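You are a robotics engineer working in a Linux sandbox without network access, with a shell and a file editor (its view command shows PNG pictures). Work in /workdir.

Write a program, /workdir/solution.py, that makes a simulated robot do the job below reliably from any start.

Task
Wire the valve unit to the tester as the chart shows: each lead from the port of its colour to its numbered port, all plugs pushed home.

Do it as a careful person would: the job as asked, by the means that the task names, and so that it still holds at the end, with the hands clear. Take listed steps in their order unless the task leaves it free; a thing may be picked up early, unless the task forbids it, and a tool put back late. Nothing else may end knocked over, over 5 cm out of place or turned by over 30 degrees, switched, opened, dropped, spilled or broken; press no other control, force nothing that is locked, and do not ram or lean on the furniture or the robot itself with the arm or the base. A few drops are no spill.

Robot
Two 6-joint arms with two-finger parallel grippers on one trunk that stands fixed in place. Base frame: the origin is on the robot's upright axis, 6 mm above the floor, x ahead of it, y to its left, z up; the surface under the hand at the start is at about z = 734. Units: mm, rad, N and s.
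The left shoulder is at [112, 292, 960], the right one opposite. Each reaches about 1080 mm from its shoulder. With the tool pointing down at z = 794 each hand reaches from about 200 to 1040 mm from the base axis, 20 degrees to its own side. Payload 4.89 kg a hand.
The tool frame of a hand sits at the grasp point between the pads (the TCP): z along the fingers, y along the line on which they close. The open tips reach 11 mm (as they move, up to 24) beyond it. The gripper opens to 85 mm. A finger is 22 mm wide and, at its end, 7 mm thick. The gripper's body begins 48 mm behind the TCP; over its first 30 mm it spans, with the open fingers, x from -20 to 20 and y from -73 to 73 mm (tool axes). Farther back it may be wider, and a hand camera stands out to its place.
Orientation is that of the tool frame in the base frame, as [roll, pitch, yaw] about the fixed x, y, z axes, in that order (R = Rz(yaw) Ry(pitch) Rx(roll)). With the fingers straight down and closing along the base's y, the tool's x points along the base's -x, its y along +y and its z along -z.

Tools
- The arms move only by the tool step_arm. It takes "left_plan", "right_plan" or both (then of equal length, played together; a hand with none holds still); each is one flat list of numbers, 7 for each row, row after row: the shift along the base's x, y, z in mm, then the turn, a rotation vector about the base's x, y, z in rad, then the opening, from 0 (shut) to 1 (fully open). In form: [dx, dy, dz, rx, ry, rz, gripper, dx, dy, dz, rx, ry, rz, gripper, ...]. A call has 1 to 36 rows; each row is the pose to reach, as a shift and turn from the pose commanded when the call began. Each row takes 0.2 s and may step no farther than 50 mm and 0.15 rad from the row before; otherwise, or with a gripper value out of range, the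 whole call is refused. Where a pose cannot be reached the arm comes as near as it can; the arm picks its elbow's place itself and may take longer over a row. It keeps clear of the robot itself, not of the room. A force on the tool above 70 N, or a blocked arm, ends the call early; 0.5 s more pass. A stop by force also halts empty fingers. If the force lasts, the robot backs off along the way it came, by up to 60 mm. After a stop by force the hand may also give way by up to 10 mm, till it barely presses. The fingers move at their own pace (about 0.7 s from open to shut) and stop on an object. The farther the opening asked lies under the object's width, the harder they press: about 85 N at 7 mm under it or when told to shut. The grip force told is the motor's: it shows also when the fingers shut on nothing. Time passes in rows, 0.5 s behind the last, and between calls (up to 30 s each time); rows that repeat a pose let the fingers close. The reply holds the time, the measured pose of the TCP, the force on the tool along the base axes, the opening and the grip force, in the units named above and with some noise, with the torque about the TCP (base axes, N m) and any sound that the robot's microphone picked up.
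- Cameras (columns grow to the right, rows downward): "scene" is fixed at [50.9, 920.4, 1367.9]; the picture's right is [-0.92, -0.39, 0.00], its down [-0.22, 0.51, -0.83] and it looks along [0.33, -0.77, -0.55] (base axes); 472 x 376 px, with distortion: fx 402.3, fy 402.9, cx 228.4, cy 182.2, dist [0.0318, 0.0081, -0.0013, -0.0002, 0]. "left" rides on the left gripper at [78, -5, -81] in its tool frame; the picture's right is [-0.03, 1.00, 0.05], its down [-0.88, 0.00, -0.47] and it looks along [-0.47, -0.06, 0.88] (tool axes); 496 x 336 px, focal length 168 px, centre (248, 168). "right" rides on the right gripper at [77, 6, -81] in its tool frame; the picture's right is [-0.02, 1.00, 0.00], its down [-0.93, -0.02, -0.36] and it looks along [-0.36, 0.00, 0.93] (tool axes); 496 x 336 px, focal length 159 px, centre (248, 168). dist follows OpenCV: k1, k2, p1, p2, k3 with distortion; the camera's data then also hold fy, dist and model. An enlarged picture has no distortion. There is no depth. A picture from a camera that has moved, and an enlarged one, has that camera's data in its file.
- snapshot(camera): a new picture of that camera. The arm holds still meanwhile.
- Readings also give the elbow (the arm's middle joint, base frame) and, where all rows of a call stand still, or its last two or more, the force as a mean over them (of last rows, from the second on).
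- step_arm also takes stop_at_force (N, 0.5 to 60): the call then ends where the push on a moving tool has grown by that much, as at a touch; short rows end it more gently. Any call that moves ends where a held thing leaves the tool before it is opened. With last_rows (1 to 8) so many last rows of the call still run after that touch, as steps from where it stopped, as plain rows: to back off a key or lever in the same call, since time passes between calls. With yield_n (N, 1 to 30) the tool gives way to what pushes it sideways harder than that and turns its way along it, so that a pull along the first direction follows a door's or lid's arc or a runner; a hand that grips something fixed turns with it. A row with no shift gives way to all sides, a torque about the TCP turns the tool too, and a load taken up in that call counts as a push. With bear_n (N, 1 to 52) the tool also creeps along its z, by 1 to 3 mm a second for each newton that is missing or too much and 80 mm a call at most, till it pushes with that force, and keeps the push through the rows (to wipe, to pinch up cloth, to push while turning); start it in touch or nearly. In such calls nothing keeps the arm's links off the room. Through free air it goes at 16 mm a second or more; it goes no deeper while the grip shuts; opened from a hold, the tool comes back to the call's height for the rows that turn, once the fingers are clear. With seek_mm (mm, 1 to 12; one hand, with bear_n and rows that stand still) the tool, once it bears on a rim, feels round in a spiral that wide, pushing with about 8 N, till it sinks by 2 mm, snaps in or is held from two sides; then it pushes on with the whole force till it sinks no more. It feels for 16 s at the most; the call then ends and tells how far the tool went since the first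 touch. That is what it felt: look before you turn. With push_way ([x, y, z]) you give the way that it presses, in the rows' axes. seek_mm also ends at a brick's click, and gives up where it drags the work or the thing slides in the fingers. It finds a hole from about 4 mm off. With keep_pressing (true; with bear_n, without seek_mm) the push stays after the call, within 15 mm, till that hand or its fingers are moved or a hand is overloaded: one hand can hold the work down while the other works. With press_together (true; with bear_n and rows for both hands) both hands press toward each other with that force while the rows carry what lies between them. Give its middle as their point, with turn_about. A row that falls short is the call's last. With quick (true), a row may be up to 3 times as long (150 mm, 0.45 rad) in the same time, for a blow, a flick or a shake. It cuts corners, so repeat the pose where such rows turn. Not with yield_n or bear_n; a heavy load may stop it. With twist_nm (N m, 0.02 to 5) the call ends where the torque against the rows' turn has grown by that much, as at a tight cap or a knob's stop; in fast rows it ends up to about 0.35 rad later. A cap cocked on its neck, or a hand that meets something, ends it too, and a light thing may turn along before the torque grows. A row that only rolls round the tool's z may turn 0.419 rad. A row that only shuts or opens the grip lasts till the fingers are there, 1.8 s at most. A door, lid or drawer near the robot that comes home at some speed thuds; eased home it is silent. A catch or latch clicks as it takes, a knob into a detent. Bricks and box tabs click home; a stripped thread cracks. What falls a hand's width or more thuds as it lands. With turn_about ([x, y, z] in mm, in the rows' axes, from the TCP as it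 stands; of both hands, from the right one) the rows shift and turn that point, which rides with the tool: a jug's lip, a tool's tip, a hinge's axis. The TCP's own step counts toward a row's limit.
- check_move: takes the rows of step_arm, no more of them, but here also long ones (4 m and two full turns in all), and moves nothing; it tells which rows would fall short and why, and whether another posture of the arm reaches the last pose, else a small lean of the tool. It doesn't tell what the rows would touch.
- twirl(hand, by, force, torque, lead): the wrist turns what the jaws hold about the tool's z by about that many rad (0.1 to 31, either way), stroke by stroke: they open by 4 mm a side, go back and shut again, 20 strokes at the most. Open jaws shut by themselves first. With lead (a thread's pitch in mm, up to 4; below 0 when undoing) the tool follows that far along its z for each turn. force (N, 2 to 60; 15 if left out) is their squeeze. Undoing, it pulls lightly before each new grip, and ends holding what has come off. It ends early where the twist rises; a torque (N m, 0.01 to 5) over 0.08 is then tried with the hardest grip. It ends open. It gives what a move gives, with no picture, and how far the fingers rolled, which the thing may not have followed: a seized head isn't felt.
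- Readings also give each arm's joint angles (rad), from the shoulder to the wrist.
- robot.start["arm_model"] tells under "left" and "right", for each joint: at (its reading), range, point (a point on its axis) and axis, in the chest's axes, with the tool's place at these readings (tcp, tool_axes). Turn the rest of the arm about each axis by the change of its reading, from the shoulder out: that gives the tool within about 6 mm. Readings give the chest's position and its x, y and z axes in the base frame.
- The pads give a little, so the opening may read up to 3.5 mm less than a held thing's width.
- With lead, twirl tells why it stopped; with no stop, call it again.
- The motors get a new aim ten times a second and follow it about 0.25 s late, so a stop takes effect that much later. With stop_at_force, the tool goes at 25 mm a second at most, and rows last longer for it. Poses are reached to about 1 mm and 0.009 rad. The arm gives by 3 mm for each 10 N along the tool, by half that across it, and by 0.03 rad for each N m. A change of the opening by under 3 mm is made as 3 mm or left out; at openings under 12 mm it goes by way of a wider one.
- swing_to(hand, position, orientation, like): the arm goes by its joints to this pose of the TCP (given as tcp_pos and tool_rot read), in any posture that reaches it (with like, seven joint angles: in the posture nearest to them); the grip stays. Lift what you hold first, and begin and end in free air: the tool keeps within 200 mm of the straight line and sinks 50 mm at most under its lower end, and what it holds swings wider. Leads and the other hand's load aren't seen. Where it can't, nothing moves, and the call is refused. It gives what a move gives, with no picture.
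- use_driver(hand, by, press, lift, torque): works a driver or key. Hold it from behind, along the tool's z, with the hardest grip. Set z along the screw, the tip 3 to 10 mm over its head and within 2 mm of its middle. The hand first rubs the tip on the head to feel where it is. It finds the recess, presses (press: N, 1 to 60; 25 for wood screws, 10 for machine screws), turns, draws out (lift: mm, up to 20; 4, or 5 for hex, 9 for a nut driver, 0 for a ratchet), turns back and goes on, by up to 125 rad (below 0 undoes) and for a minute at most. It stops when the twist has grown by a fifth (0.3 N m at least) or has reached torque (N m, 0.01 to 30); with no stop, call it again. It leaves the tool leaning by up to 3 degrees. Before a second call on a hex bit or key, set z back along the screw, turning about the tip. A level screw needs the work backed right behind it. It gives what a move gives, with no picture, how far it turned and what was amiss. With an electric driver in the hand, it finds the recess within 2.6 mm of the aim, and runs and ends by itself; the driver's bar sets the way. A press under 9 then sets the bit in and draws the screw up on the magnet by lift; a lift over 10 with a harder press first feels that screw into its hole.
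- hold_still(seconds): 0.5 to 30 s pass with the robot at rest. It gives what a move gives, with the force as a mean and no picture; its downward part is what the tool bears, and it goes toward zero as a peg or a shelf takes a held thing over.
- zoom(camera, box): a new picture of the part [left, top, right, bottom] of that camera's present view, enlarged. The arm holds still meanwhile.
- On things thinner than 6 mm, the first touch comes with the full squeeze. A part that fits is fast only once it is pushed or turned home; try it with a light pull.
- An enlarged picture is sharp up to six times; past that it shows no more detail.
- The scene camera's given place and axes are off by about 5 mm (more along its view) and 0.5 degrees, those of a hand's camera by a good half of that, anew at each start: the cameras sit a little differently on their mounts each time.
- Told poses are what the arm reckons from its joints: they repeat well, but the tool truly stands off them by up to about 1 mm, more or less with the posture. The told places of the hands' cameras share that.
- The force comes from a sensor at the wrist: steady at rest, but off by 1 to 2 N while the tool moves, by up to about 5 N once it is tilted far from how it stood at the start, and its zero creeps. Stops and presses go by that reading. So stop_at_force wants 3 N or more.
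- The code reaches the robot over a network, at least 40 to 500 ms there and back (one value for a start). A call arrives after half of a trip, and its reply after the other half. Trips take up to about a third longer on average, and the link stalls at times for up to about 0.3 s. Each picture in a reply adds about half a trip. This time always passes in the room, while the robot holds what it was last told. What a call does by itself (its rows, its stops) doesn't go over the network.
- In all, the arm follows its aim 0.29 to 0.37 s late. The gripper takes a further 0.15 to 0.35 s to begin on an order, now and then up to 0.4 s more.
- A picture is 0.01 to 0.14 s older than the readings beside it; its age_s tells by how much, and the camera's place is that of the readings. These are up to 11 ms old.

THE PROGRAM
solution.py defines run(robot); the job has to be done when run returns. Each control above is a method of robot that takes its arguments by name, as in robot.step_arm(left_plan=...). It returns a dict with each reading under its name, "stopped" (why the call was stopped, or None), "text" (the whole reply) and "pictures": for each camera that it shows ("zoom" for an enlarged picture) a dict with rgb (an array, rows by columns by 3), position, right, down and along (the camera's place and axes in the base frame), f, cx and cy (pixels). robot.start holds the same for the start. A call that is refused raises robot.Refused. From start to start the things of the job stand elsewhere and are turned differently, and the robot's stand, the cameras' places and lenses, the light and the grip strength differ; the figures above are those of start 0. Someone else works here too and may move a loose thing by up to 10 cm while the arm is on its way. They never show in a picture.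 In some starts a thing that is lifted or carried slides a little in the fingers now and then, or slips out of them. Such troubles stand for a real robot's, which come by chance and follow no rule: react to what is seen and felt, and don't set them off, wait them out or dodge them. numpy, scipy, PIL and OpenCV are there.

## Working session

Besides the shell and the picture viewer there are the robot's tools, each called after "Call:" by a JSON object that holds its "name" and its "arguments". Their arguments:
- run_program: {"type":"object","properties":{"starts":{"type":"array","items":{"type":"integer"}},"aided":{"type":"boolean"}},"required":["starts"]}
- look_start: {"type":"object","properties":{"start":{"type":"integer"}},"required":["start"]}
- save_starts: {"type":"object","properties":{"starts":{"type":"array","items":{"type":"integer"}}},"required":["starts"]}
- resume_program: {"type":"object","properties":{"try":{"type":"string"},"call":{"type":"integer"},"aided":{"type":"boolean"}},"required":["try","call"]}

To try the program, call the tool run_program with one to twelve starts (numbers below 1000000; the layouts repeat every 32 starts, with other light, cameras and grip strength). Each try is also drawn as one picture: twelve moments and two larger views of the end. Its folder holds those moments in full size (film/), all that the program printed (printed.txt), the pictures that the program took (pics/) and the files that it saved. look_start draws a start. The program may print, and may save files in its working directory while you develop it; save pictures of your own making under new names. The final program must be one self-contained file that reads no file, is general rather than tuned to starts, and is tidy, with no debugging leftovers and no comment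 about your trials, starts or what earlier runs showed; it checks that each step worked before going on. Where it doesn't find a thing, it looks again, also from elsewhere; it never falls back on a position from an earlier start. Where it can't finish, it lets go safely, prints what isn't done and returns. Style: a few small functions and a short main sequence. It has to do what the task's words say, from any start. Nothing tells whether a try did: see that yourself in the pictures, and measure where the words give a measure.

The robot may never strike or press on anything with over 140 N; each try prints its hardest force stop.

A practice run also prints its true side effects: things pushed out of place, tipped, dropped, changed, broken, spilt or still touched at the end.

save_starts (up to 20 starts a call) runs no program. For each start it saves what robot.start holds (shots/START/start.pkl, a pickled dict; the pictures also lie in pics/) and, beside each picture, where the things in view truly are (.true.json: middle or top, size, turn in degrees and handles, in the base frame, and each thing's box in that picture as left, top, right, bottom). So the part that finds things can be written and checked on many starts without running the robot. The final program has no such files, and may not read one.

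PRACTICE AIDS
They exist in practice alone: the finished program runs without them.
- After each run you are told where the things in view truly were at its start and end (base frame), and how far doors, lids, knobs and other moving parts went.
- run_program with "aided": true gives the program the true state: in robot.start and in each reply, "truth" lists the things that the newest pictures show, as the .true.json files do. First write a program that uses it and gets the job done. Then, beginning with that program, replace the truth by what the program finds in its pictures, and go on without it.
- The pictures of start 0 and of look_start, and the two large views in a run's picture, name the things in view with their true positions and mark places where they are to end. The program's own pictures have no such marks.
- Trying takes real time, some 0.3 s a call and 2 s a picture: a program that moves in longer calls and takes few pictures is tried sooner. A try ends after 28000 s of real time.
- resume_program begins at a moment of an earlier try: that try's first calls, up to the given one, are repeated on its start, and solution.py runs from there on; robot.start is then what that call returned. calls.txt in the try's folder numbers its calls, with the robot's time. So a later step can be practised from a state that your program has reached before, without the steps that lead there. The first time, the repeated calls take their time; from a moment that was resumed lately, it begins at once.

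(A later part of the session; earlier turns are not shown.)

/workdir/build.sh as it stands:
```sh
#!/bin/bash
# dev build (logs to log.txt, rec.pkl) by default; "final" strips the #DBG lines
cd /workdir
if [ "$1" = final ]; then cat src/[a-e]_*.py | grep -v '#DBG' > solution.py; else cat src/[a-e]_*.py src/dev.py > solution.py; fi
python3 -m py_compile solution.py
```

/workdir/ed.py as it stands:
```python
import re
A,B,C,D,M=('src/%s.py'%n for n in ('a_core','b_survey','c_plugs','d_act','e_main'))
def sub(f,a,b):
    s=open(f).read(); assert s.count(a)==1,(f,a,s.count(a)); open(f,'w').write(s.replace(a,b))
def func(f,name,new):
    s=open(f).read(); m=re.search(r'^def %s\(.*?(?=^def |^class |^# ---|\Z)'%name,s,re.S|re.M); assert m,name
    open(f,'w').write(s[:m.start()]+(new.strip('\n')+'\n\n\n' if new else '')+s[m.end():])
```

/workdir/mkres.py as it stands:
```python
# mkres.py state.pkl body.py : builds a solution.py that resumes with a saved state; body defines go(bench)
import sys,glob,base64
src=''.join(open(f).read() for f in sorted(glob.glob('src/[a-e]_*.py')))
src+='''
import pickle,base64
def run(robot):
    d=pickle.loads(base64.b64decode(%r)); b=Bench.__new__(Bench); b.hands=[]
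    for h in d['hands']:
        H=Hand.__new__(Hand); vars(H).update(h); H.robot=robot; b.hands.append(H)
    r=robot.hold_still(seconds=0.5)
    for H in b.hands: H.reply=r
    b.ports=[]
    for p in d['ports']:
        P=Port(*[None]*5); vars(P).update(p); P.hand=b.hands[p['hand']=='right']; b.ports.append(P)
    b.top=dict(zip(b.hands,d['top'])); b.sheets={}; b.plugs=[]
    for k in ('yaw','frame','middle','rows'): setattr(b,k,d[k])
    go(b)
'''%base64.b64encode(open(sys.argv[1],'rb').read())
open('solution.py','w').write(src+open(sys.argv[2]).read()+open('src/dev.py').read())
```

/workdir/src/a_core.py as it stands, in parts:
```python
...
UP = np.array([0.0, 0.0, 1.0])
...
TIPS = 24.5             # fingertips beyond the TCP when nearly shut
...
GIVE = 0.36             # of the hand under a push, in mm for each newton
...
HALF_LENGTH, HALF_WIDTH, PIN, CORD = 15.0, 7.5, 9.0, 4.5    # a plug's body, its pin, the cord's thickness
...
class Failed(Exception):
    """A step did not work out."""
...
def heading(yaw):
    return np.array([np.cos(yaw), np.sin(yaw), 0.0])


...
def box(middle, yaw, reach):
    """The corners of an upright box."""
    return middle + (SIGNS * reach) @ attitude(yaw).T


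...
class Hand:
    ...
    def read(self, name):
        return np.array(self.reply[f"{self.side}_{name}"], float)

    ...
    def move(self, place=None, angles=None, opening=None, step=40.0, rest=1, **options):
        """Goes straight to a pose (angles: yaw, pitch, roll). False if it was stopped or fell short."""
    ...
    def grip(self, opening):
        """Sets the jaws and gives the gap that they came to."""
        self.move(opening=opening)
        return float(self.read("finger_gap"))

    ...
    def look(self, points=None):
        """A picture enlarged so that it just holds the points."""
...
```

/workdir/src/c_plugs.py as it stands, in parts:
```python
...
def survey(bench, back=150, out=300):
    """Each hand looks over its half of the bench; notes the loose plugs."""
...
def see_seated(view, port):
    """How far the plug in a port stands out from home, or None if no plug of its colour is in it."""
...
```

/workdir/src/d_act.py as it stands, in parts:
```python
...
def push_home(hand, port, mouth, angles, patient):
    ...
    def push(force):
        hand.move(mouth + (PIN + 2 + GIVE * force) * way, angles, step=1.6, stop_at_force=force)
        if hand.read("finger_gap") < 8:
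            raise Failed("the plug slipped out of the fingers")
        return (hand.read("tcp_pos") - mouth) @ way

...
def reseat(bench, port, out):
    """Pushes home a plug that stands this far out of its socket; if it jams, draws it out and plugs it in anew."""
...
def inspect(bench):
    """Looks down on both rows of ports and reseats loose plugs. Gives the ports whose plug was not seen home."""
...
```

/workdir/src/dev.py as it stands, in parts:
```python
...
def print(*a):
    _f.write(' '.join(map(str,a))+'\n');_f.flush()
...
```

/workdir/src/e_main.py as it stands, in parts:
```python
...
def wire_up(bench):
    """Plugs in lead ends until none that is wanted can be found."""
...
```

```bash
cd /workdir && for r in 015_start15 021_start105 010_start4 014_start10 018_start71 021_start78; do echo "$r: $(grep -E '^(held|push)' runs/$r/log.txt | sed -E 's/^held \[ *([-0-9.]+) +([-0-9.]+) +([-0-9.]+).*/| x\1 z\3/; s/push //' | tr '\n' ' ' | cut -c1-520)"; done; grep -A4 'push 24 13.8' runs/021_start105/log.txt | cut -c1-140
```

```text
015_start15: | x3.05 z-18.83 24 13.0 snap | x3.33 z-24.39 24 13.3 snap | x3.91 z-23.53 24 13.4 snap | x2.96 z-19.56 24 12.8 snap | x3.39 z-19.91 24 13.3 snap | x3.11 z-19.54 24 13.9 snap | x3.46 z-19.04 24 14.2 snap | x2.63 z-18.96 24 13.2 snap | x3.22 z-19.18 24 13.2 snap | x3.59 z-19.83 24 13.5 snap 
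021_start105: | x3.45 z-19. 24 13.5 snap | x3.97 z-19.71 24 13.8 snap | x3.87 z-23.6 24 13.8 snap | x3.55 z-19.25 24 14.0 snap | x2.74 z-19.57 24 14.3 snap | x2.99 z-18.36 24 14.4 snap | x3.17 z-19.44 24 13.8 snap | x3.4 z-19.72 24 14.4 snap | x3.36 z-19.47 24 14.3 snap | x3.63 z-19.67 24 14.3 snap 
010_start4: | x3.6 z-19.02 24 12.9 snap | x3.84 z-23.53 24 13.0 snap | x3.5 z-23.77 24 13.1 snap | x3.58 z-23.9 24 13.1 snap | x3.64 z-17.68 24 14.0 snap | x3.86 z-20.77 24 12.2 snap | x4.35 z-20.11 24 12.7 snap | x4.67 z-20.09 24 13.4 snap | x3.54 z-19.22 24 13.6 snap | x3.81 z-18.67 24 13.3 snap 
014_start10: | x2.98 z-18.09 24 12.9 snap | x2.77 z-18.91 24 13.1 snap | x3.07 z-19.37 24 13.0 snap | x2.71 z-18.96 24 13.2 snap | x2.8 z-18.08 24 13.0 snap | x3.21 z-19.75 24 13.0 snap | x3.03 z-22.87 24 12.0 snap | x3.01 z-18.02 24 12.9 snap | x3.48 z-18.3 24 12.8 snap | x3.07 z-19.69 24 12.2 snap 
018_start71: | x3.33 z-19.17 24 5.8  36 10.8 snap | x3.82 z-18.42 24 5.5  36 6.7  48 11.7 snap | x3.81 z-18.42 24 5.6  36 10.7 snap | x3.6 z-18.6 24 5.2  36 10.1 snap | x3.56 z-17.86 24 10.0 snap | x3.38 z-18.46 24 5.5  36 10.5 snap | x2.87 z-17.79 24 1.8  | x3.64 z-18.25 24 3.0  36 10.7 snap | x2.8 z-18.05 24 4.4  36 9.6 snap | x3.24 z-22.38 24 5.3  36 10.4 snap | x2.18 z-18.08 24 2.6  36 10.4 snap 
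021_start78: | x2.92 z-18.65 24 10.0 snap | x3.36 z-19.46 24 9.9 snap | x3.42 z-18.74 24 7.8  36 10.4 snap | x3.93 z-20.02 24 10.3 snap | x0.43 z-20.22 | x0.68 z-20.05 24 8.6  36 11.3 snap | x3.55 z-19.84 24 11.1 snap | x2.8 z-18.83 24 6.7  36 10.6 snap | x3.55 z-19.7 24 10.2 snap | x2.21 z-19.08 24 10.1 snap | x3.57 z-19.44 24 9.4 snap 
push 24 13.8 snap
  #124 F24 240.2 r [600.4, 164.9, 814.8] [-3.138, -0.009, -3.033] [-17.3, -3.4, 1.1] 14.8 23.7  
  #125 F 241.5 r [600.1, 164.8, 814.5] [-3.142, 0.005, -3.034] [-0.8, -0.3, -2.9] 14.8 23.2  
  #126 F 243.3 r [600.0, 164.8, 815.4] [-3.142, 0.005, -3.034] [-0.3, -0.2, 0.0] 27.2 0.0  
  #127 F 244.6 r [600.1, 164.6, 881.7] [-3.141, 0.007, -3.033] [-0.1, -0.5, 0.0] 27.2 0.0  
--
push 24 13.8 snap
  #167 F24 330.4 l [564.5, 503.0, 819.2] [3.138, -0.072, -3.031] [-16.6, -0.3, 0.3] 14.8 23.8  
  #168 F 331.8 l [564.2, 503.0, 819.1] [3.141, -0.057, -3.033] [0.5, 0.1, -6.4] 14.8 24.0  
  #169 F 333.9 l [564.1, 503.1, 819.1] [-3.14, -0.056, -3.033] [0.1, -0.1, -0.2] 27.2 0.0  
  #170 F 335.3 l [564.3, 502.8, 881.8] [3.141, -0.056, -3.033] [0.1, 0.2, -0.9] 27.2 0.1  
--
push 24 13.8 snap
  #319 F24 653.9 r [606.3, 115.3, 814.6] [-3.142, -0.004, -3.035] [-17.2, -4.2, 1.4] 14.8 24.9  
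  #320 F 655.2 r [605.9, 115.2, 814.4] [-3.14, 0.01, -3.035] [-1.0, -0.3, -2.7] 14.8 23.8  
  #321 F 657.0 r [605.9, 115.3, 815.2] [-3.14, 0.01, -3.035] [-0.3, 0.1, -0.3] 27.2 0.1  
  #322 F 658.4 r [605.8, 115.1, 881.4] [3.142, 0.014, -3.035] [-0.5, -0.2, -0.5] 27.2 0.1  
```

```bash
cd /workdir && cat > e.py <<'E'
from ed import *
func(D,'push_home','''
def push_home(hand, port, mouth, angles, patient):
    """Pushes harder and harder until the plug snaps in and bottoms; gives up early if the pin does not enter."""
    way, heard = heading(port.yaw), hand.heard

    def push(force):
        hand.move(mouth + (PIN + 2 + GIVE * force) * way, angles, step=1.6, stop_at_force=force)
        if hand.read("finger_gap") < 6:
            raise Failed("the plug slipped out of the fingers")
        return (hand.read("tcp_pos") - mouth) @ way

    for force in (24, 36, 48, 58):
        depth = push(force)
        heard += hand.heard
        print('push', force, '%.1f' % depth, heard)  #DBG
        snapped, slid = "snap" in heard and depth > PIN - 3, depth > PIN + 3 and hand.opening == 0
        if snapped or slid:
            break
        if depth < (2.0 if patient else 2.5) and (force > 24 or not patient):
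            return False
    if snapped:
        push(force)    # the snap comes a little before the bottom
    hand.move(hand.aim + GIVE * min(0.0, hand.read("ft_force") @ way) * way)
    return snapped or (push_by_shoulder(hand, port) if slid else depth > PIN - 1)


def push_by_shoulder(hand, port):
    """For fingers that slide along a plug: if its pin is in, they go round its boot and push from there."""
    way, angles = heading(port.yaw), (port.yaw, 0, 0)
    out = see_seated(hand.look(box(port.place - 25 * way, port.yaw, (45, 15, 9))), port)
    if out is None or out > PIN - 2.5:
        return False
    mouth = port.place - (PIN + 2 * HALF_LENGTH + 10) * way + (TIPS - 6) * UP
    hand.grip(27)
    hand.move(mouth + (PIN - out - 3) * way, angles, step=4)
    hand.grip(9)
    if not push_home(hand, port, mouth, angles, True):
        hand.grip(27)
        raise Failed("the plug went only part of the way in")
    return True
''')
E
python3 e.py; cat > body.py <<'E'

def go(bench):
    real = push_home
    def short_push(hand, port, mouth, angles, patient):
        globals().update(push_home=real)
        way = heading(port.yaw)
        hand.move(mouth + 17 * way, angles, step=1.6, stop_at_force=13)
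        print('partly', (hand.read("tcp_pos") - mouth) @ way)
        return push_by_shoulder(hand, port)
    globals().update(push_home=short_push)
    wire_up(bench)
    print(len(inspect(bench)))
E
python3 mkres.py runs/015_start17/state337.pkl body.py
```

```text
(no output)
```

Call:
{"name": "resume_program", "arguments": {"try": "015_start17", "call": 337}}

```text
start 17: the program ran to its end; ended at 749 s after 64 calls; force stops 0; side effects: none; picture: runs/024_start17/film.png
truly, at the start (base frame, mm): red test lead middle [380.0, 32.0, 740.0]; red test plug middle [347.0, 312.0, 745.0], turned -102.0 degrees; red test plug middle [381.0, -256.0, 745.0], turned -62.0 degrees; blue test lead middle [243.0, 2.0, 740.0]; blue test plug middle [304.0, 298.0, 745.0], turned -90.0 degrees; blue test plug middle [322.0, -253.0, 745.0], turned -63.0 degrees; yellow test lead middle [470.0, 119.0, 741.0]; yellow test plug middle [474.0, 425.0, 745.0], turned -118.0 degrees; yellow test plug middle [477.0, -191.0, 745.0], turned -30.0 degrees; green test lead middle [457.0, 33.0, 740.0]; green test plug middle [427.0, 340.0, 745.0], turned -104.0 degrees; green test plug middle [444.0, -277.0, 745.0], turned 96.0 degrees; purple test lead middle [296.0, 137.0, 740.0]; purple test plug middle [280.0, 436.0, 745.0], turned -139.0 degrees; purple test plug middle [320.0, -156.0, 745.0], turned -56.0 degrees; lead chart middle [771.0, 143.0, 899.0], turned -88.0 degrees
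truly, at the end (base frame, mm): red test lead middle [394.0, 115.0, 759.0]; red test plug middle [503.0, 316.0, 794.0], turned 128.0 degrees; red test plug middle [507.0, 26.0, 794.0], turned 37.0 degrees; blue test lead middle [353.0, 82.0, 757.0]; blue test plug middle [505.0, 216.0, 793.0], turned 13.0 degrees; blue test plug middle [508.0, -24.0, 793.0], turned 120.0 degrees; yellow test lead middle [394.0, 144.0, 756.0]; yellow test plug middle [503.0, 366.0, 793.0], turned -104.0 degrees; yellow test plug middle [509.0, -74.0, 793.0], turned 171.0 degrees; green test lead middle [376.0, 64.0, 757.0]; green test plug middle [505.0, 167.0, 793.0], turned 31.0 degrees; green test plug middle [509.0, -124.0, 793.0], turned 163.0 degrees; purple test lead middle [392.0, 50.0, 766.0]; purple test plug middle [504.0, 266.0, 793.0], turned -175.0 degrees; purple test plug middle [510.0, -174.0, 793.0], turned 152.0 degrees
```

```bash
cd /workdir && awk '/^partly/{f=1} f' runs/024_start17/log.txt | grep -v zoom | sed 's/stopped in row.*; the/STOP/' | cut -c1-125 | head -20; grep '^inspect' runs/024_start17/log.txt | tail -5 | tr '\n' ';'; grep '== next' runs/021_start105/log.txt | cut -c1-25 | head -4
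```

```text
partly 4.298416170929621
inspect p 5.8 1.0 0.72
  #23 F 677.5 r [496.3, -173.6, 812.3] [-3.14, 0.005, -3.127] [-0.1, -0.2, 0.4] 27.3 0.1  
  #24 F 679.8 r [471.4, -174.7, 812.2] [-3.14, 0.005, -3.127] [-0.2, 0.0, 0.5] 27.3 0.1  
  #25 F 681.4 r [471.1, -174.8, 812.1] [3.136, 0.009, -3.128] [-0.9, -0.3, -0.5] 9.4 1.9  
  #26 F24 683.9 r [474.4, -174.4, 811.3] [3.141, -0.005, -3.126] [-0.4, -0.5, 0.2] 10.5 3.8 STOP 
push 24 3.3 
  #27 F36 686.7 r [475.7, -174.6, 811.8] [3.138, -0.026, -3.128] [-3.0, -0.3, 2.3] 10.5 4.3 STOP 
push 36 4.6 
  #28 F48 689.8 r [475.7, -174.2, 810.4] [-3.14, -0.047, -3.128] [-4.8, 0.9, 5.7] 10.1 4.2 STOP 
push 48 4.6 
  #29 F58 693.5 r [476.8, -173.8, 810.6] [-3.136, -0.065, -3.13] [-5.7, -1.1, 6.6] 10.1 5.2 STOP 
push 58 5.7 
  #30 F 694.7 r [476.4, -173.9, 810.4] [-3.14, -0.054, -3.129] [1.6, 0.9, 4.4] 10.1 3.9  
  #31 F 696.6 r [476.4, -173.9, 810.4] [-3.14, -0.052, -3.129] [0.6, 0.2, 0.2] 27.3 0.2  
The purple plug for the valve unit needs another go: the plug went only part of the way in.
  #32 F 697.8 r [477.5, -173.8, 859.2] [-3.136, -0.061, -3.129] [0.6, 0.1, 0.1] 27.6 0.0  
  #33 F 698.8 r [478.6, -174.2, 876.7] [-3.136, -0.059, -3.129] [0.6, -0.3, 0.0] 27.3 0.1  
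  #34 F 700.9 r [371.0, -205.4, 1037.0] [3.14, -0.082, -3.13] [0.2, -0.2, 0.6] 85.0 0.0  
  #35 F 702.2 l [362.7, 394.4, 1037.4] [3.142, -0.082, -3.126] [0.5, 0.0, 0.5] 85.0 0.3  
inspect r -1.0 1.0 0.52;inspect b -0.5 1.0 0.48;inspect y -0.5 1.0 0.50;inspect g -0.5 1.0 0.44;inspect p 2.0 1.0 0.46;== next t red #64 [-51. 2
== next v yellow #82 [-10
== next v red #107 [-140.
== next t green #132 [-12
```

```bash
cd /workdir && cat > e.py <<'E'
from ed import *
func(D,'push_by_shoulder','''
def push_by_shoulder(hand, port):
    """For fingers that slide along a plug: if its pin is in, they go round its boot and push from there."""
    way, angles = heading(port.yaw), (port.yaw, 0.03, 0)
    out = see_seated(hand.look(box(port.place - 25 * way, port.yaw, (45, 15, 9))), port)
    if out is None or out > PIN - 2.5:
        return False
    home = port.place - (2 * HALF_LENGTH + 10) * way + (TIPS - 9) * UP
    hand.grip(27)
    for lift in (1.0, 0.0, 2.0):
        hand.move(home - (out + 3) * way, angles, step=4)
        hand.grip(8)
        hand.move(home - (out + 2) * way + lift * UP, angles)
        hand.move(home + (2 + GIVE * 55) * way + lift * UP, angles, step=1.6, stop_at_force=55)
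        seated = "snap" in hand.heard or (hand.read("tcp_pos") - home) @ way > -1
        print('shoulder', lift, (hand.read("tcp_pos") - home) @ way, hand.heard)  #DBG
        hand.move(home - (out + 3) * way, opening=27, step=4)
        if seated:
            return True
    raise Failed("the plug went only part of the way in")
''')
sub(D,'depth > PIN + 3 and hand.opening == 0','depth > PIN + 3')
sub(D,'''hand.read("finger_gap") < 6''','''hand.read("finger_gap") < 8''')
E
python3 e.py; python3 mkres.py runs/015_start17/state337.pkl body.py
```

```text
(no output)
```

Call:
{"name": "resume_program", "arguments": {"try": "015_start17", "call": 337}}

```text
start 17: the program ran to its end; ended at 704 s after 37 calls; force stops 0; side effects: none; picture: runs/025_start17/film.png
truly, at the start (base frame, mm): red test lead middle [380.0, 32.0, 740.0]; red test plug middle [347.0, 312.0, 745.0], turned -102.0 degrees; red test plug middle [381.0, -256.0, 745.0], turned -62.0 degrees; blue test lead middle [243.0, 2.0, 740.0]; blue test plug middle [304.0, 298.0, 745.0], turned -90.0 degrees; blue test plug middle [322.0, -253.0, 745.0], turned -63.0 degrees; yellow test lead middle [470.0, 119.0, 741.0]; yellow test plug middle [474.0, 425.0, 745.0], turned -118.0 degrees; yellow test plug middle [477.0, -191.0, 745.0], turned -30.0 degrees; green test lead middle [457.0, 33.0, 740.0]; green test plug middle [427.0, 340.0, 745.0], turned -104.0 degrees; green test plug middle [444.0, -277.0, 745.0], turned 96.0 degrees; purple test lead middle [296.0, 137.0, 740.0]; purple test plug middle [280.0, 436.0, 745.0], turned -139.0 degrees; purple test plug middle [320.0, -156.0, 745.0], turned -56.0 degrees; lead chart middle [771.0, 143.0, 899.0], turned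 -88.0 degrees
truly, at the end (base frame, mm): red test lead middle [394.0, 115.0, 759.0]; red test plug middle [503.0, 316.0, 794.0], turned 127.0 degrees; red test plug middle [507.0, 26.0, 794.0], turned 37.0 degrees; blue test lead middle [353.0, 82.0, 757.0]; blue test plug middle [505.0, 216.0, 793.0], turned 13.0 degrees; blue test plug middle [508.0, -24.0, 793.0], turned 91.0 degrees; yellow test lead middle [394.0, 144.0, 756.0]; yellow test plug middle [503.0, 366.0, 793.0], turned -104.0 degrees; yellow test plug middle [509.0, -74.0, 793.0], turned 171.0 degrees; green test lead middle [376.0, 64.0, 757.0]; green test plug middle [505.0, 167.0, 793.0], turned 31.0 degrees; green test plug middle [509.0, -124.0, 793.0], turned 163.0 degrees; purple test lead middle [391.0, 50.0, 765.0]; purple test plug middle [504.0, 266.0, 793.0], turned -179.0 degrees; purple test plug middle [510.0, -174.0, 793.0], turned 174.0 degrees
```

```bash
cd /workdir && awk '/^partly/{f=1} f' runs/025_start17/log.txt | grep -v zoom | sed 's/stopped in row.*; the/STOP/' | cut -c1-125 | head -22; grep '^inspect' runs/025_start17/log.txt | tail -5 | tr '\n' ';'
```

```text
partly 4.441073975217919
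inspect p 5.8 1.0 0.72
  #23 F 677.5 r [496.5, -173.6, 812.3] [-3.138, 0.009, -3.128] [-0.2, -0.3, 0.6] 27.6 0.2  
  #24 F 679.8 r [471.1, -174.1, 809.6] [3.136, 0.035, -3.128] [-0.1, -0.5, 1.0] 27.3 0.1  
  #25 F 681.6 r [471.3, -174.2, 809.6] [3.136, 0.035, -3.128] [0.8, -1.3, 0.7] 9.4 43.5  
  #26 F 682.8 r [471.4, -174.5, 809.8] [3.137, 0.032, -3.126] [-2.3, 0.6, 0.6] 9.4 43.7  
  #27 F55 687.0 r [478.0, -174.1, 808.3] [-3.14, -0.023, -3.126] [-7.1, -1.7, 4.2] 9.4 43.4 STOP {'heard': 'snap'}
shoulder 1.0 -2.085037328343769 snap
  #28 F 688.3 r [472.5, -174.2, 807.9] [-3.136, -0.014, -3.126] [0.7, 0.2, 0.5] 27.3 0.4  
  #29 F 689.4 r [472.5, -174.2, 807.9] [-3.136, -0.014, -3.126] [0.3, -0.2, 0.4] 27.3 0.0  
  #30 F 690.6 r [472.6, -174.3, 877.5] [-3.142, -0.016, -3.126] [0.2, 0.0, 0.2] 27.3 0.4  
  #31 F 692.7 r [371.2, -205.7, 1037.2] [3.14, -0.073, -3.127] [0.3, -0.3, 0.1] 85.0 0.1  
  #32 F 695.5 l [572.1, 265.4, 901.3] [-3.138, -0.005, -3.128] [0.2, 0.6, 0.4] 85.0 0.1  
inspect y -0.2 1.0 0.56
inspect r -0.2 1.0 0.51
inspect p -0.2 1.0 0.54
inspect b -0.0 1.0 0.52
inspect g -0.2 1.0 0.40
  #34 F 698.5 l [362.7, 394.9, 1037.4] [3.138, -0.082, -3.126] [0.9, -0.2, 0.2] 85.0 0.0  
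  #35 F 701.0 r [574.7, -73.8, 901.5] [3.14, 0.003, -3.128] [-0.4, -0.6, 0.6] 85.0 0.1  
inspect r -0.8 1.0 0.52
inspect b -0.5 1.0 0.48
inspect r -0.8 1.0 0.52;inspect b -0.5 1.0 0.48;inspect y -0.2 1.0 0.52;inspect g -0.2 1.0 0.45;inspect p -0.0 1.0 0.43;
```

```bash
cd /workdir && cat > e.py <<'E'
from ed import *
func(D,'push_by_shoulder','''
def push_by_shoulder(hand, port):
    """For fingers that slide along a plug: if its pin is in, they go round its boot and push from there."""
    way, angles = heading(port.yaw), (port.yaw, 0.03, 0)
    out = see_seated(hand.look(box(port.place - 25 * way, port.yaw, (45, 15, 9))), port)
    if out is None or out > PIN - 2.5:
        return False
    home = port.place - (2 * HALF_LENGTH + 12) * way + (TIPS - 9) * UP
    hand.grip(27)
    for lift in (1.0, 0.0, 2.0):
        hand.move(home - (out + 1) * way, angles, step=4)
        hand.grip(0)
        hand.move(home - out * way + lift * UP, angles)
        hand.move(home + (4 + GIVE * 55) * way + lift * UP, angles, step=1.6, stop_at_force=55)
        seated = "snap" in hand.heard or (hand.read("tcp_pos") - home) @ way > -1
        print('shoulder', lift, (hand.read("tcp_pos") - home) @ way, hand.heard)  #DBG
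        ease_off(hand, way)
        hand.grip(27)
        if seated:
            return True
    raise Failed("the plug went only part of the way in")
''')
sub(D,'''    hand.move(hand.aim + GIVE * min(0.0, hand.read("ft_force") @ way) * way)
''','''    ease_off(hand, way)
''')
sub(D,'''def push_home(''','''def ease_off(hand, way):
    """Backs off until the hand no longer pushes this way."""
    hand.move(hand.aim + GIVE * min(0.0, hand.read("ft_force") @ way) * way)


def push_home(''')
E
python3 e.py; cat > body.py <<'E'

def go(bench):
    survey(bench)
    port = bench.ports[7]
    reseat(bench, port, 0.8)
    print('home', port.home)
    inspect(bench)
E
python3 mkres.py runs/021_start105/state107.pkl body.py
```

```text
(no output)
```

Call:
{"name": "resume_program", "arguments": {"try": "021_start105", "call": 107}}

```text
start 105: the program ran to its end; ended at 246 s after 28 calls; force stops 0; side effects: none; picture: runs/026_start105/film.png
truly, at the start (base frame, mm): red test lead middle [534.0, 191.0, 744.0]; red test plug middle [528.0, 498.0, 748.0], turned -65.0 degrees; red test plug middle [505.0, -110.0, 748.0], turned -109.0 degrees; blue test lead middle [318.0, 267.0, 743.0]; blue test plug middle [292.0, 555.0, 748.0], turned -159.0 degrees; blue test plug middle [358.0, -28.0, 748.0], turned -63.0 degrees; yellow test lead middle [493.0, 247.0, 744.0]; yellow test plug middle [476.0, 559.0, 748.0], turned -124.0 degrees; yellow test plug middle [536.0, -54.0, 749.0], turned -67.0 degrees; green test lead middle [437.0, 124.0, 744.0]; green test plug middle [459.0, 432.0, 748.0], turned -126.0 degrees; green test plug middle [382.0, -183.0, 748.0], turned -32.0 degrees; purple test lead middle [449.0, 158.0, 744.0];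 purple test plug middle [365.0, 416.0, 748.0], turned -98.0 degrees; purple test plug middle [469.0, -132.0, 748.0], turned -70.0 degrees
truly, at the end (base frame, mm): red test lead middle [505.0, 194.0, 745.0]; red test plug middle [426.0, 490.0, 748.0], turned -46.0 degrees; red test plug middle [505.0, -110.0, 748.0], turned -81.0 degrees; blue test lead middle [318.0, 267.0, 743.0]; blue test plug middle [292.0, 555.0, 748.0], turned -159.0 degrees; blue test plug middle [358.0, -28.0, 748.0], turned -63.0 degrees; yellow test lead middle [493.0, 254.0, 753.0]; yellow test plug middle [476.0, 559.0, 748.0], turned -9.0 degrees; yellow test plug middle [616.0, 66.0, 797.0], turned 132.0 degrees; green test lead middle [436.0, 124.0, 744.0]; green test plug middle [459.0, 432.0, 748.0], turned 159.0 degrees; green test plug middle [382.0, -183.0, 748.0], turned -35.0 degrees; purple test lead middle [449.0, 158.0, 744.0]; purple test plug middle [365.0, 416.0, 748.0], turned -88.0 degrees; purple test plug middle [469.0, -132.0, 748.0], turned -74.0 degrees
```

```bash
cd /workdir && awk '/^gap/{f=1} f' runs/026_start105/log.txt | grep -v zoom | sed 's/stopped in row.*; the/STOP/' | cut -c1-125 | head -18; grep '^inspect' runs/026_start105/log.txt | tail -5 | tr '\n' ';'
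```

```text
gap 15.1
  #10 F24 211.8 r [612.1, 65.4, 814.5] [-3.14, -0.016, -3.033] [-16.5, -4.7, 2.0] 14.8 23.7  
push 24 13.8 
  #11 F 213.1 r [611.7, 65.3, 814.3] [3.139, -0.002, -3.034] [-1.3, -0.9, 0.0] 14.8 23.3  
inspect y -0.2 1.0 0.61
  #13 F 215.6 r [611.4, 65.4, 815.5] [3.141, 0.0, -3.034] [-0.3, -0.2, -0.4] 27.2 0.1  
  #14 F 218.3 r [582.5, 61.9, 811.8] [-3.142, 0.028, -3.034] [0.3, -0.2, -0.1] 26.9 0.0  
  #15 F 220.2 r [582.5, 61.9, 811.9] [-3.142, 0.028, -3.035] [-0.1, 0.0, 0.1] 2.8 23.9  
  #16 F 221.6 r [583.2, 62.5, 812.4] [-3.141, 0.026, -3.035] [-2.4, -1.0, -0.1] 2.8 23.6  
  #17 F55 225.5 r [584.6, 63.5, 811.3] [-3.137, -0.026, -3.033] [-6.2, -1.1, 0.8] 2.8 24.0 STOP 
shoulder 1.0 1.2408795940585 
  #18 F 226.9 r [584.0, 63.4, 811.5] [-3.137, -0.021, -3.033] [-3.8, -1.7, 1.3] 2.8 23.9  
  #19 F 228.8 r [584.9, 63.1, 811.4] [-3.137, -0.021, -3.033] [-0.1, 0.0, 0.4] 26.9 0.1  
  #20 F 230.2 r [584.9, 63.1, 811.4] [-3.137, -0.021, -3.033] [-0.1, -0.5, 0.4] 26.9 0.1  
  #21 F 231.5 r [584.7, 63.3, 881.6] [-3.137, -0.021, -3.033] [-0.1, -0.1, -0.6] 26.9 0.1  
  #22 F 234.1 r [490.8, -77.4, 1041.1] [3.14, -0.077, -3.032] [-0.4, -0.1, -0.2] 85.1 0.2  
home True
  #23 F 236.8 l [636.6, 412.5, 904.3] [3.138, 0.002, -3.037] [-0.2, 0.1, -0.4] 85.1 0.0  
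inspect r 10.2 0.0 0.10;inspect b 10.2 0.0 0.09;inspect y -0.2 1.0 0.56;inspect g 10.2 0.0 0.10;inspect p 10.2 0.0 0.09;
```

```bash
cd /workdir && cat > e.py <<'E'
from ed import *
sub(D,'''    for lift in (1.0, 0.0, 2.0):
        hand.move(home - (out + 1) * way, angles, step=4)
        hand.grip(0)
        hand.move(home - out * way + lift * UP, angles)
''','''    for lift in (2.0, 0.5, 3.5):    # the hand sinks a little under a push
        hand.move(home - (out + 3) * way, angles, step=4)
        hand.grip(CORD + 1.5)
''')
E
python3 e.py; cat > body.py <<'E'

def go(bench):
    def short_push(hand, port, mouth, angles, patient):
        way = heading(port.yaw)
        hand.move(mouth + 17 * way, angles, step=1.6, stop_at_force=15)
        print('partly', (hand.read("tcp_pos") - mouth) @ way)
        return push_by_shoulder(hand, port)
    real = push_home
    globals().update(push_home=short_push)
    wire_up(bench)
    globals().update(push_home=real)
    print(len(inspect(bench)))
E
python3 mkres.py runs/015_start17/state134.pkl body.py
```

```text
(no output)
```

Call:
{"name": "resume_program", "arguments": {"try": "015_start17", "call": 134}}

```text
start 17: the program ran to its end; ended at 760 s after 277 calls; force stops 0; side effects: none; picture: runs/027_start17/film.png
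truly, at the start (base frame, mm): red test lead middle [380.0, 32.0, 740.0]; red test plug middle [347.0, 312.0, 745.0], turned -102.0 degrees; red test plug middle [381.0, -256.0, 745.0], turned -62.0 degrees; blue test lead middle [243.0, 2.0, 740.0]; blue test plug middle [304.0, 298.0, 745.0], turned -90.0 degrees; blue test plug middle [322.0, -253.0, 745.0], turned -63.0 degrees; yellow test lead middle [470.0, 119.0, 741.0]; yellow test plug middle [474.0, 425.0, 745.0], turned -118.0 degrees; yellow test plug middle [477.0, -191.0, 745.0], turned -30.0 degrees; green test lead middle [457.0, 33.0, 740.0]; green test plug middle [427.0, 340.0, 745.0], turned -104.0 degrees; green test plug middle [444.0, -277.0, 745.0], turned 96.0 degrees; purple test lead middle [296.0, 137.0, 740.0]; purple test plug middle [280.0, 436.0, 745.0], turned -139.0 degrees; purple test plug middle [320.0, -156.0, 745.0], turned -56.0 degrees; lead chart middle [771.0, 143.0, 899.0], turned -88.0 degrees
truly, at the end (base frame, mm): red test lead middle [395.0, 116.0, 757.0]; red test plug middle [503.0, 316.0, 793.0], turned 55.0 degrees; red test plug middle [507.0, 26.0, 793.0], turned 127.0 degrees; blue test lead middle [351.0, 114.0, 757.0]; blue test plug middle [505.0, 216.0, 793.0], turned -6.0 degrees; blue test plug middle [508.0, -24.0, 793.0], turned 148.0 degrees; yellow test lead middle [395.0, 144.0, 755.0]; yellow test plug middle [503.0, 366.0, 793.0], turned 22.0 degrees; yellow test plug middle [509.0, -74.0, 793.0], turned 169.0 degrees; green test lead middle [377.0, 62.0, 758.0]; green test plug middle [505.0, 167.0, 793.0], turned 31.0 degrees; green test plug middle [509.0, -124.0, 793.0], turned 176.0 degrees; purple test lead middle [388.0, 52.0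, 758.0]; purple test plug middle [504.0, 266.0, 793.0], turned 51.0 degrees; purple test plug middle [510.0, -174.0, 792.0], turned -173.0 degrees
```

```bash
cd /workdir && grep -E '^(partly|shoulder|inspect|The|push|[0-9]|Trace)' runs/027_start17/log.txt | sed -E 's/([0-9]\.[0-9])[0-9]{3,}/\1/' | tr '\n' ';'
```

```text
partly 4.7;inspect y 5.2 1.0 0.79;shoulder 2.0 -1.7 snap;partly 3.9;inspect g 6.0 1.0 0.64;shoulder 2.0 0.9 snap;partly 4.5;inspect r 5.8 1.0 0.68;shoulder 2.0 -1.7 snap;partly 4.4;inspect r 5.5 1.0 0.75;shoulder 2.0 1.1 snap;partly 4.3;inspect b 5.8 1.0 0.79;shoulder 2.0 1.0 snap;partly 4.4;inspect b 5.8 1.0 0.64;shoulder 2.0 -1.7 snap;partly 2.9;inspect p 7.2 1.0 0.76;partly 3.8;inspect p 6.0 1.0 0.69;shoulder 2.0 1.2 snap;partly 4.4;inspect p 5.5 1.0 0.73;shoulder 2.0 -2.1 snap;inspect y -0.0 1.0 0.50;inspect r -0.0 1.0 0.54;inspect p -0.0 1.0 0.52;inspect b -0.0 1.0 0.50;inspect g -0.2 1.0 0.40;inspect r -0.8 1.0 0.48;inspect b -0.5 1.0 0.48;inspect y -0.2 1.0 0.50;inspect g -0.2 1.0 0.46;inspect p -0.0 1.0 0.42;0;
```

```bash
cd /workdir && ./build.sh final && rm -rf src_bak4 && cp -r src src_bak4 && cp solution.py final_v1.py && md5sum solution.py && awk 'length>120' solution.py | wc -l && grep -n -E 'DBG|open\(|pickle|truth|_keep|import' solution.py; grep -n '#' solution.py | grep -v -- '-----' | cut -c1-130 | tail -8; tail -18 solution.py
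```

```text
b32a2c7a0816c211dbb908710781832f  solution.py
0
2:import functools
3:import itertools
4:from collections import Counter, namedtuple
6:import cv2
7:import numpy as np
8:from scipy import ndimage
9:from scipy.optimize import least_squares, minimize
10:from scipy.signal import find_peaks
11:from scipy.spatial.transform import Rotation
29:# The edges of a plug's left half as seen from above and behind: nose, top, boot, cord and ribs.
34:# Solid blocks (from, to) round a unit's middle port: into the unit, leftward, up from the bench.
38:# Ways to take hold: the hand's roll, the fingertips' height over the bench, their play on each side.
620:    if (others & (near < (26, 5, 9)).all(-1)).sum() * sheet.grain ** 2 > 12:    # a cord lies across the plug
760:        # Pressed at its edge, a plug slides only lengthwise.
807:        push(force)    # the snap comes a little before the bottom
820:    for lift in (2.0, 0.5, 3.5):    # the hand sinks a little under a push
865:    # After a miss, a random extra cost leads to another hold.
            let_go(bench, port.hand, plug)
        bench.park(port.hand)


def run(robot):
    not_done = "all five leads"
    try:
        bench = set_up(robot)
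        for _ in range(4):
            wire_up(bench)
            amiss = inspect(bench)
            if not amiss:
                print("All five leads are wired as the chart shows.")
                return
            not_done = ", ".join(f"the {port.colour} plug at the {port.owner}" for port in amiss)
    except Failed as trouble:
        print(f"Stopped: {trouble}.")
    print(f"Not seen plugged home: {not_done}.")
```

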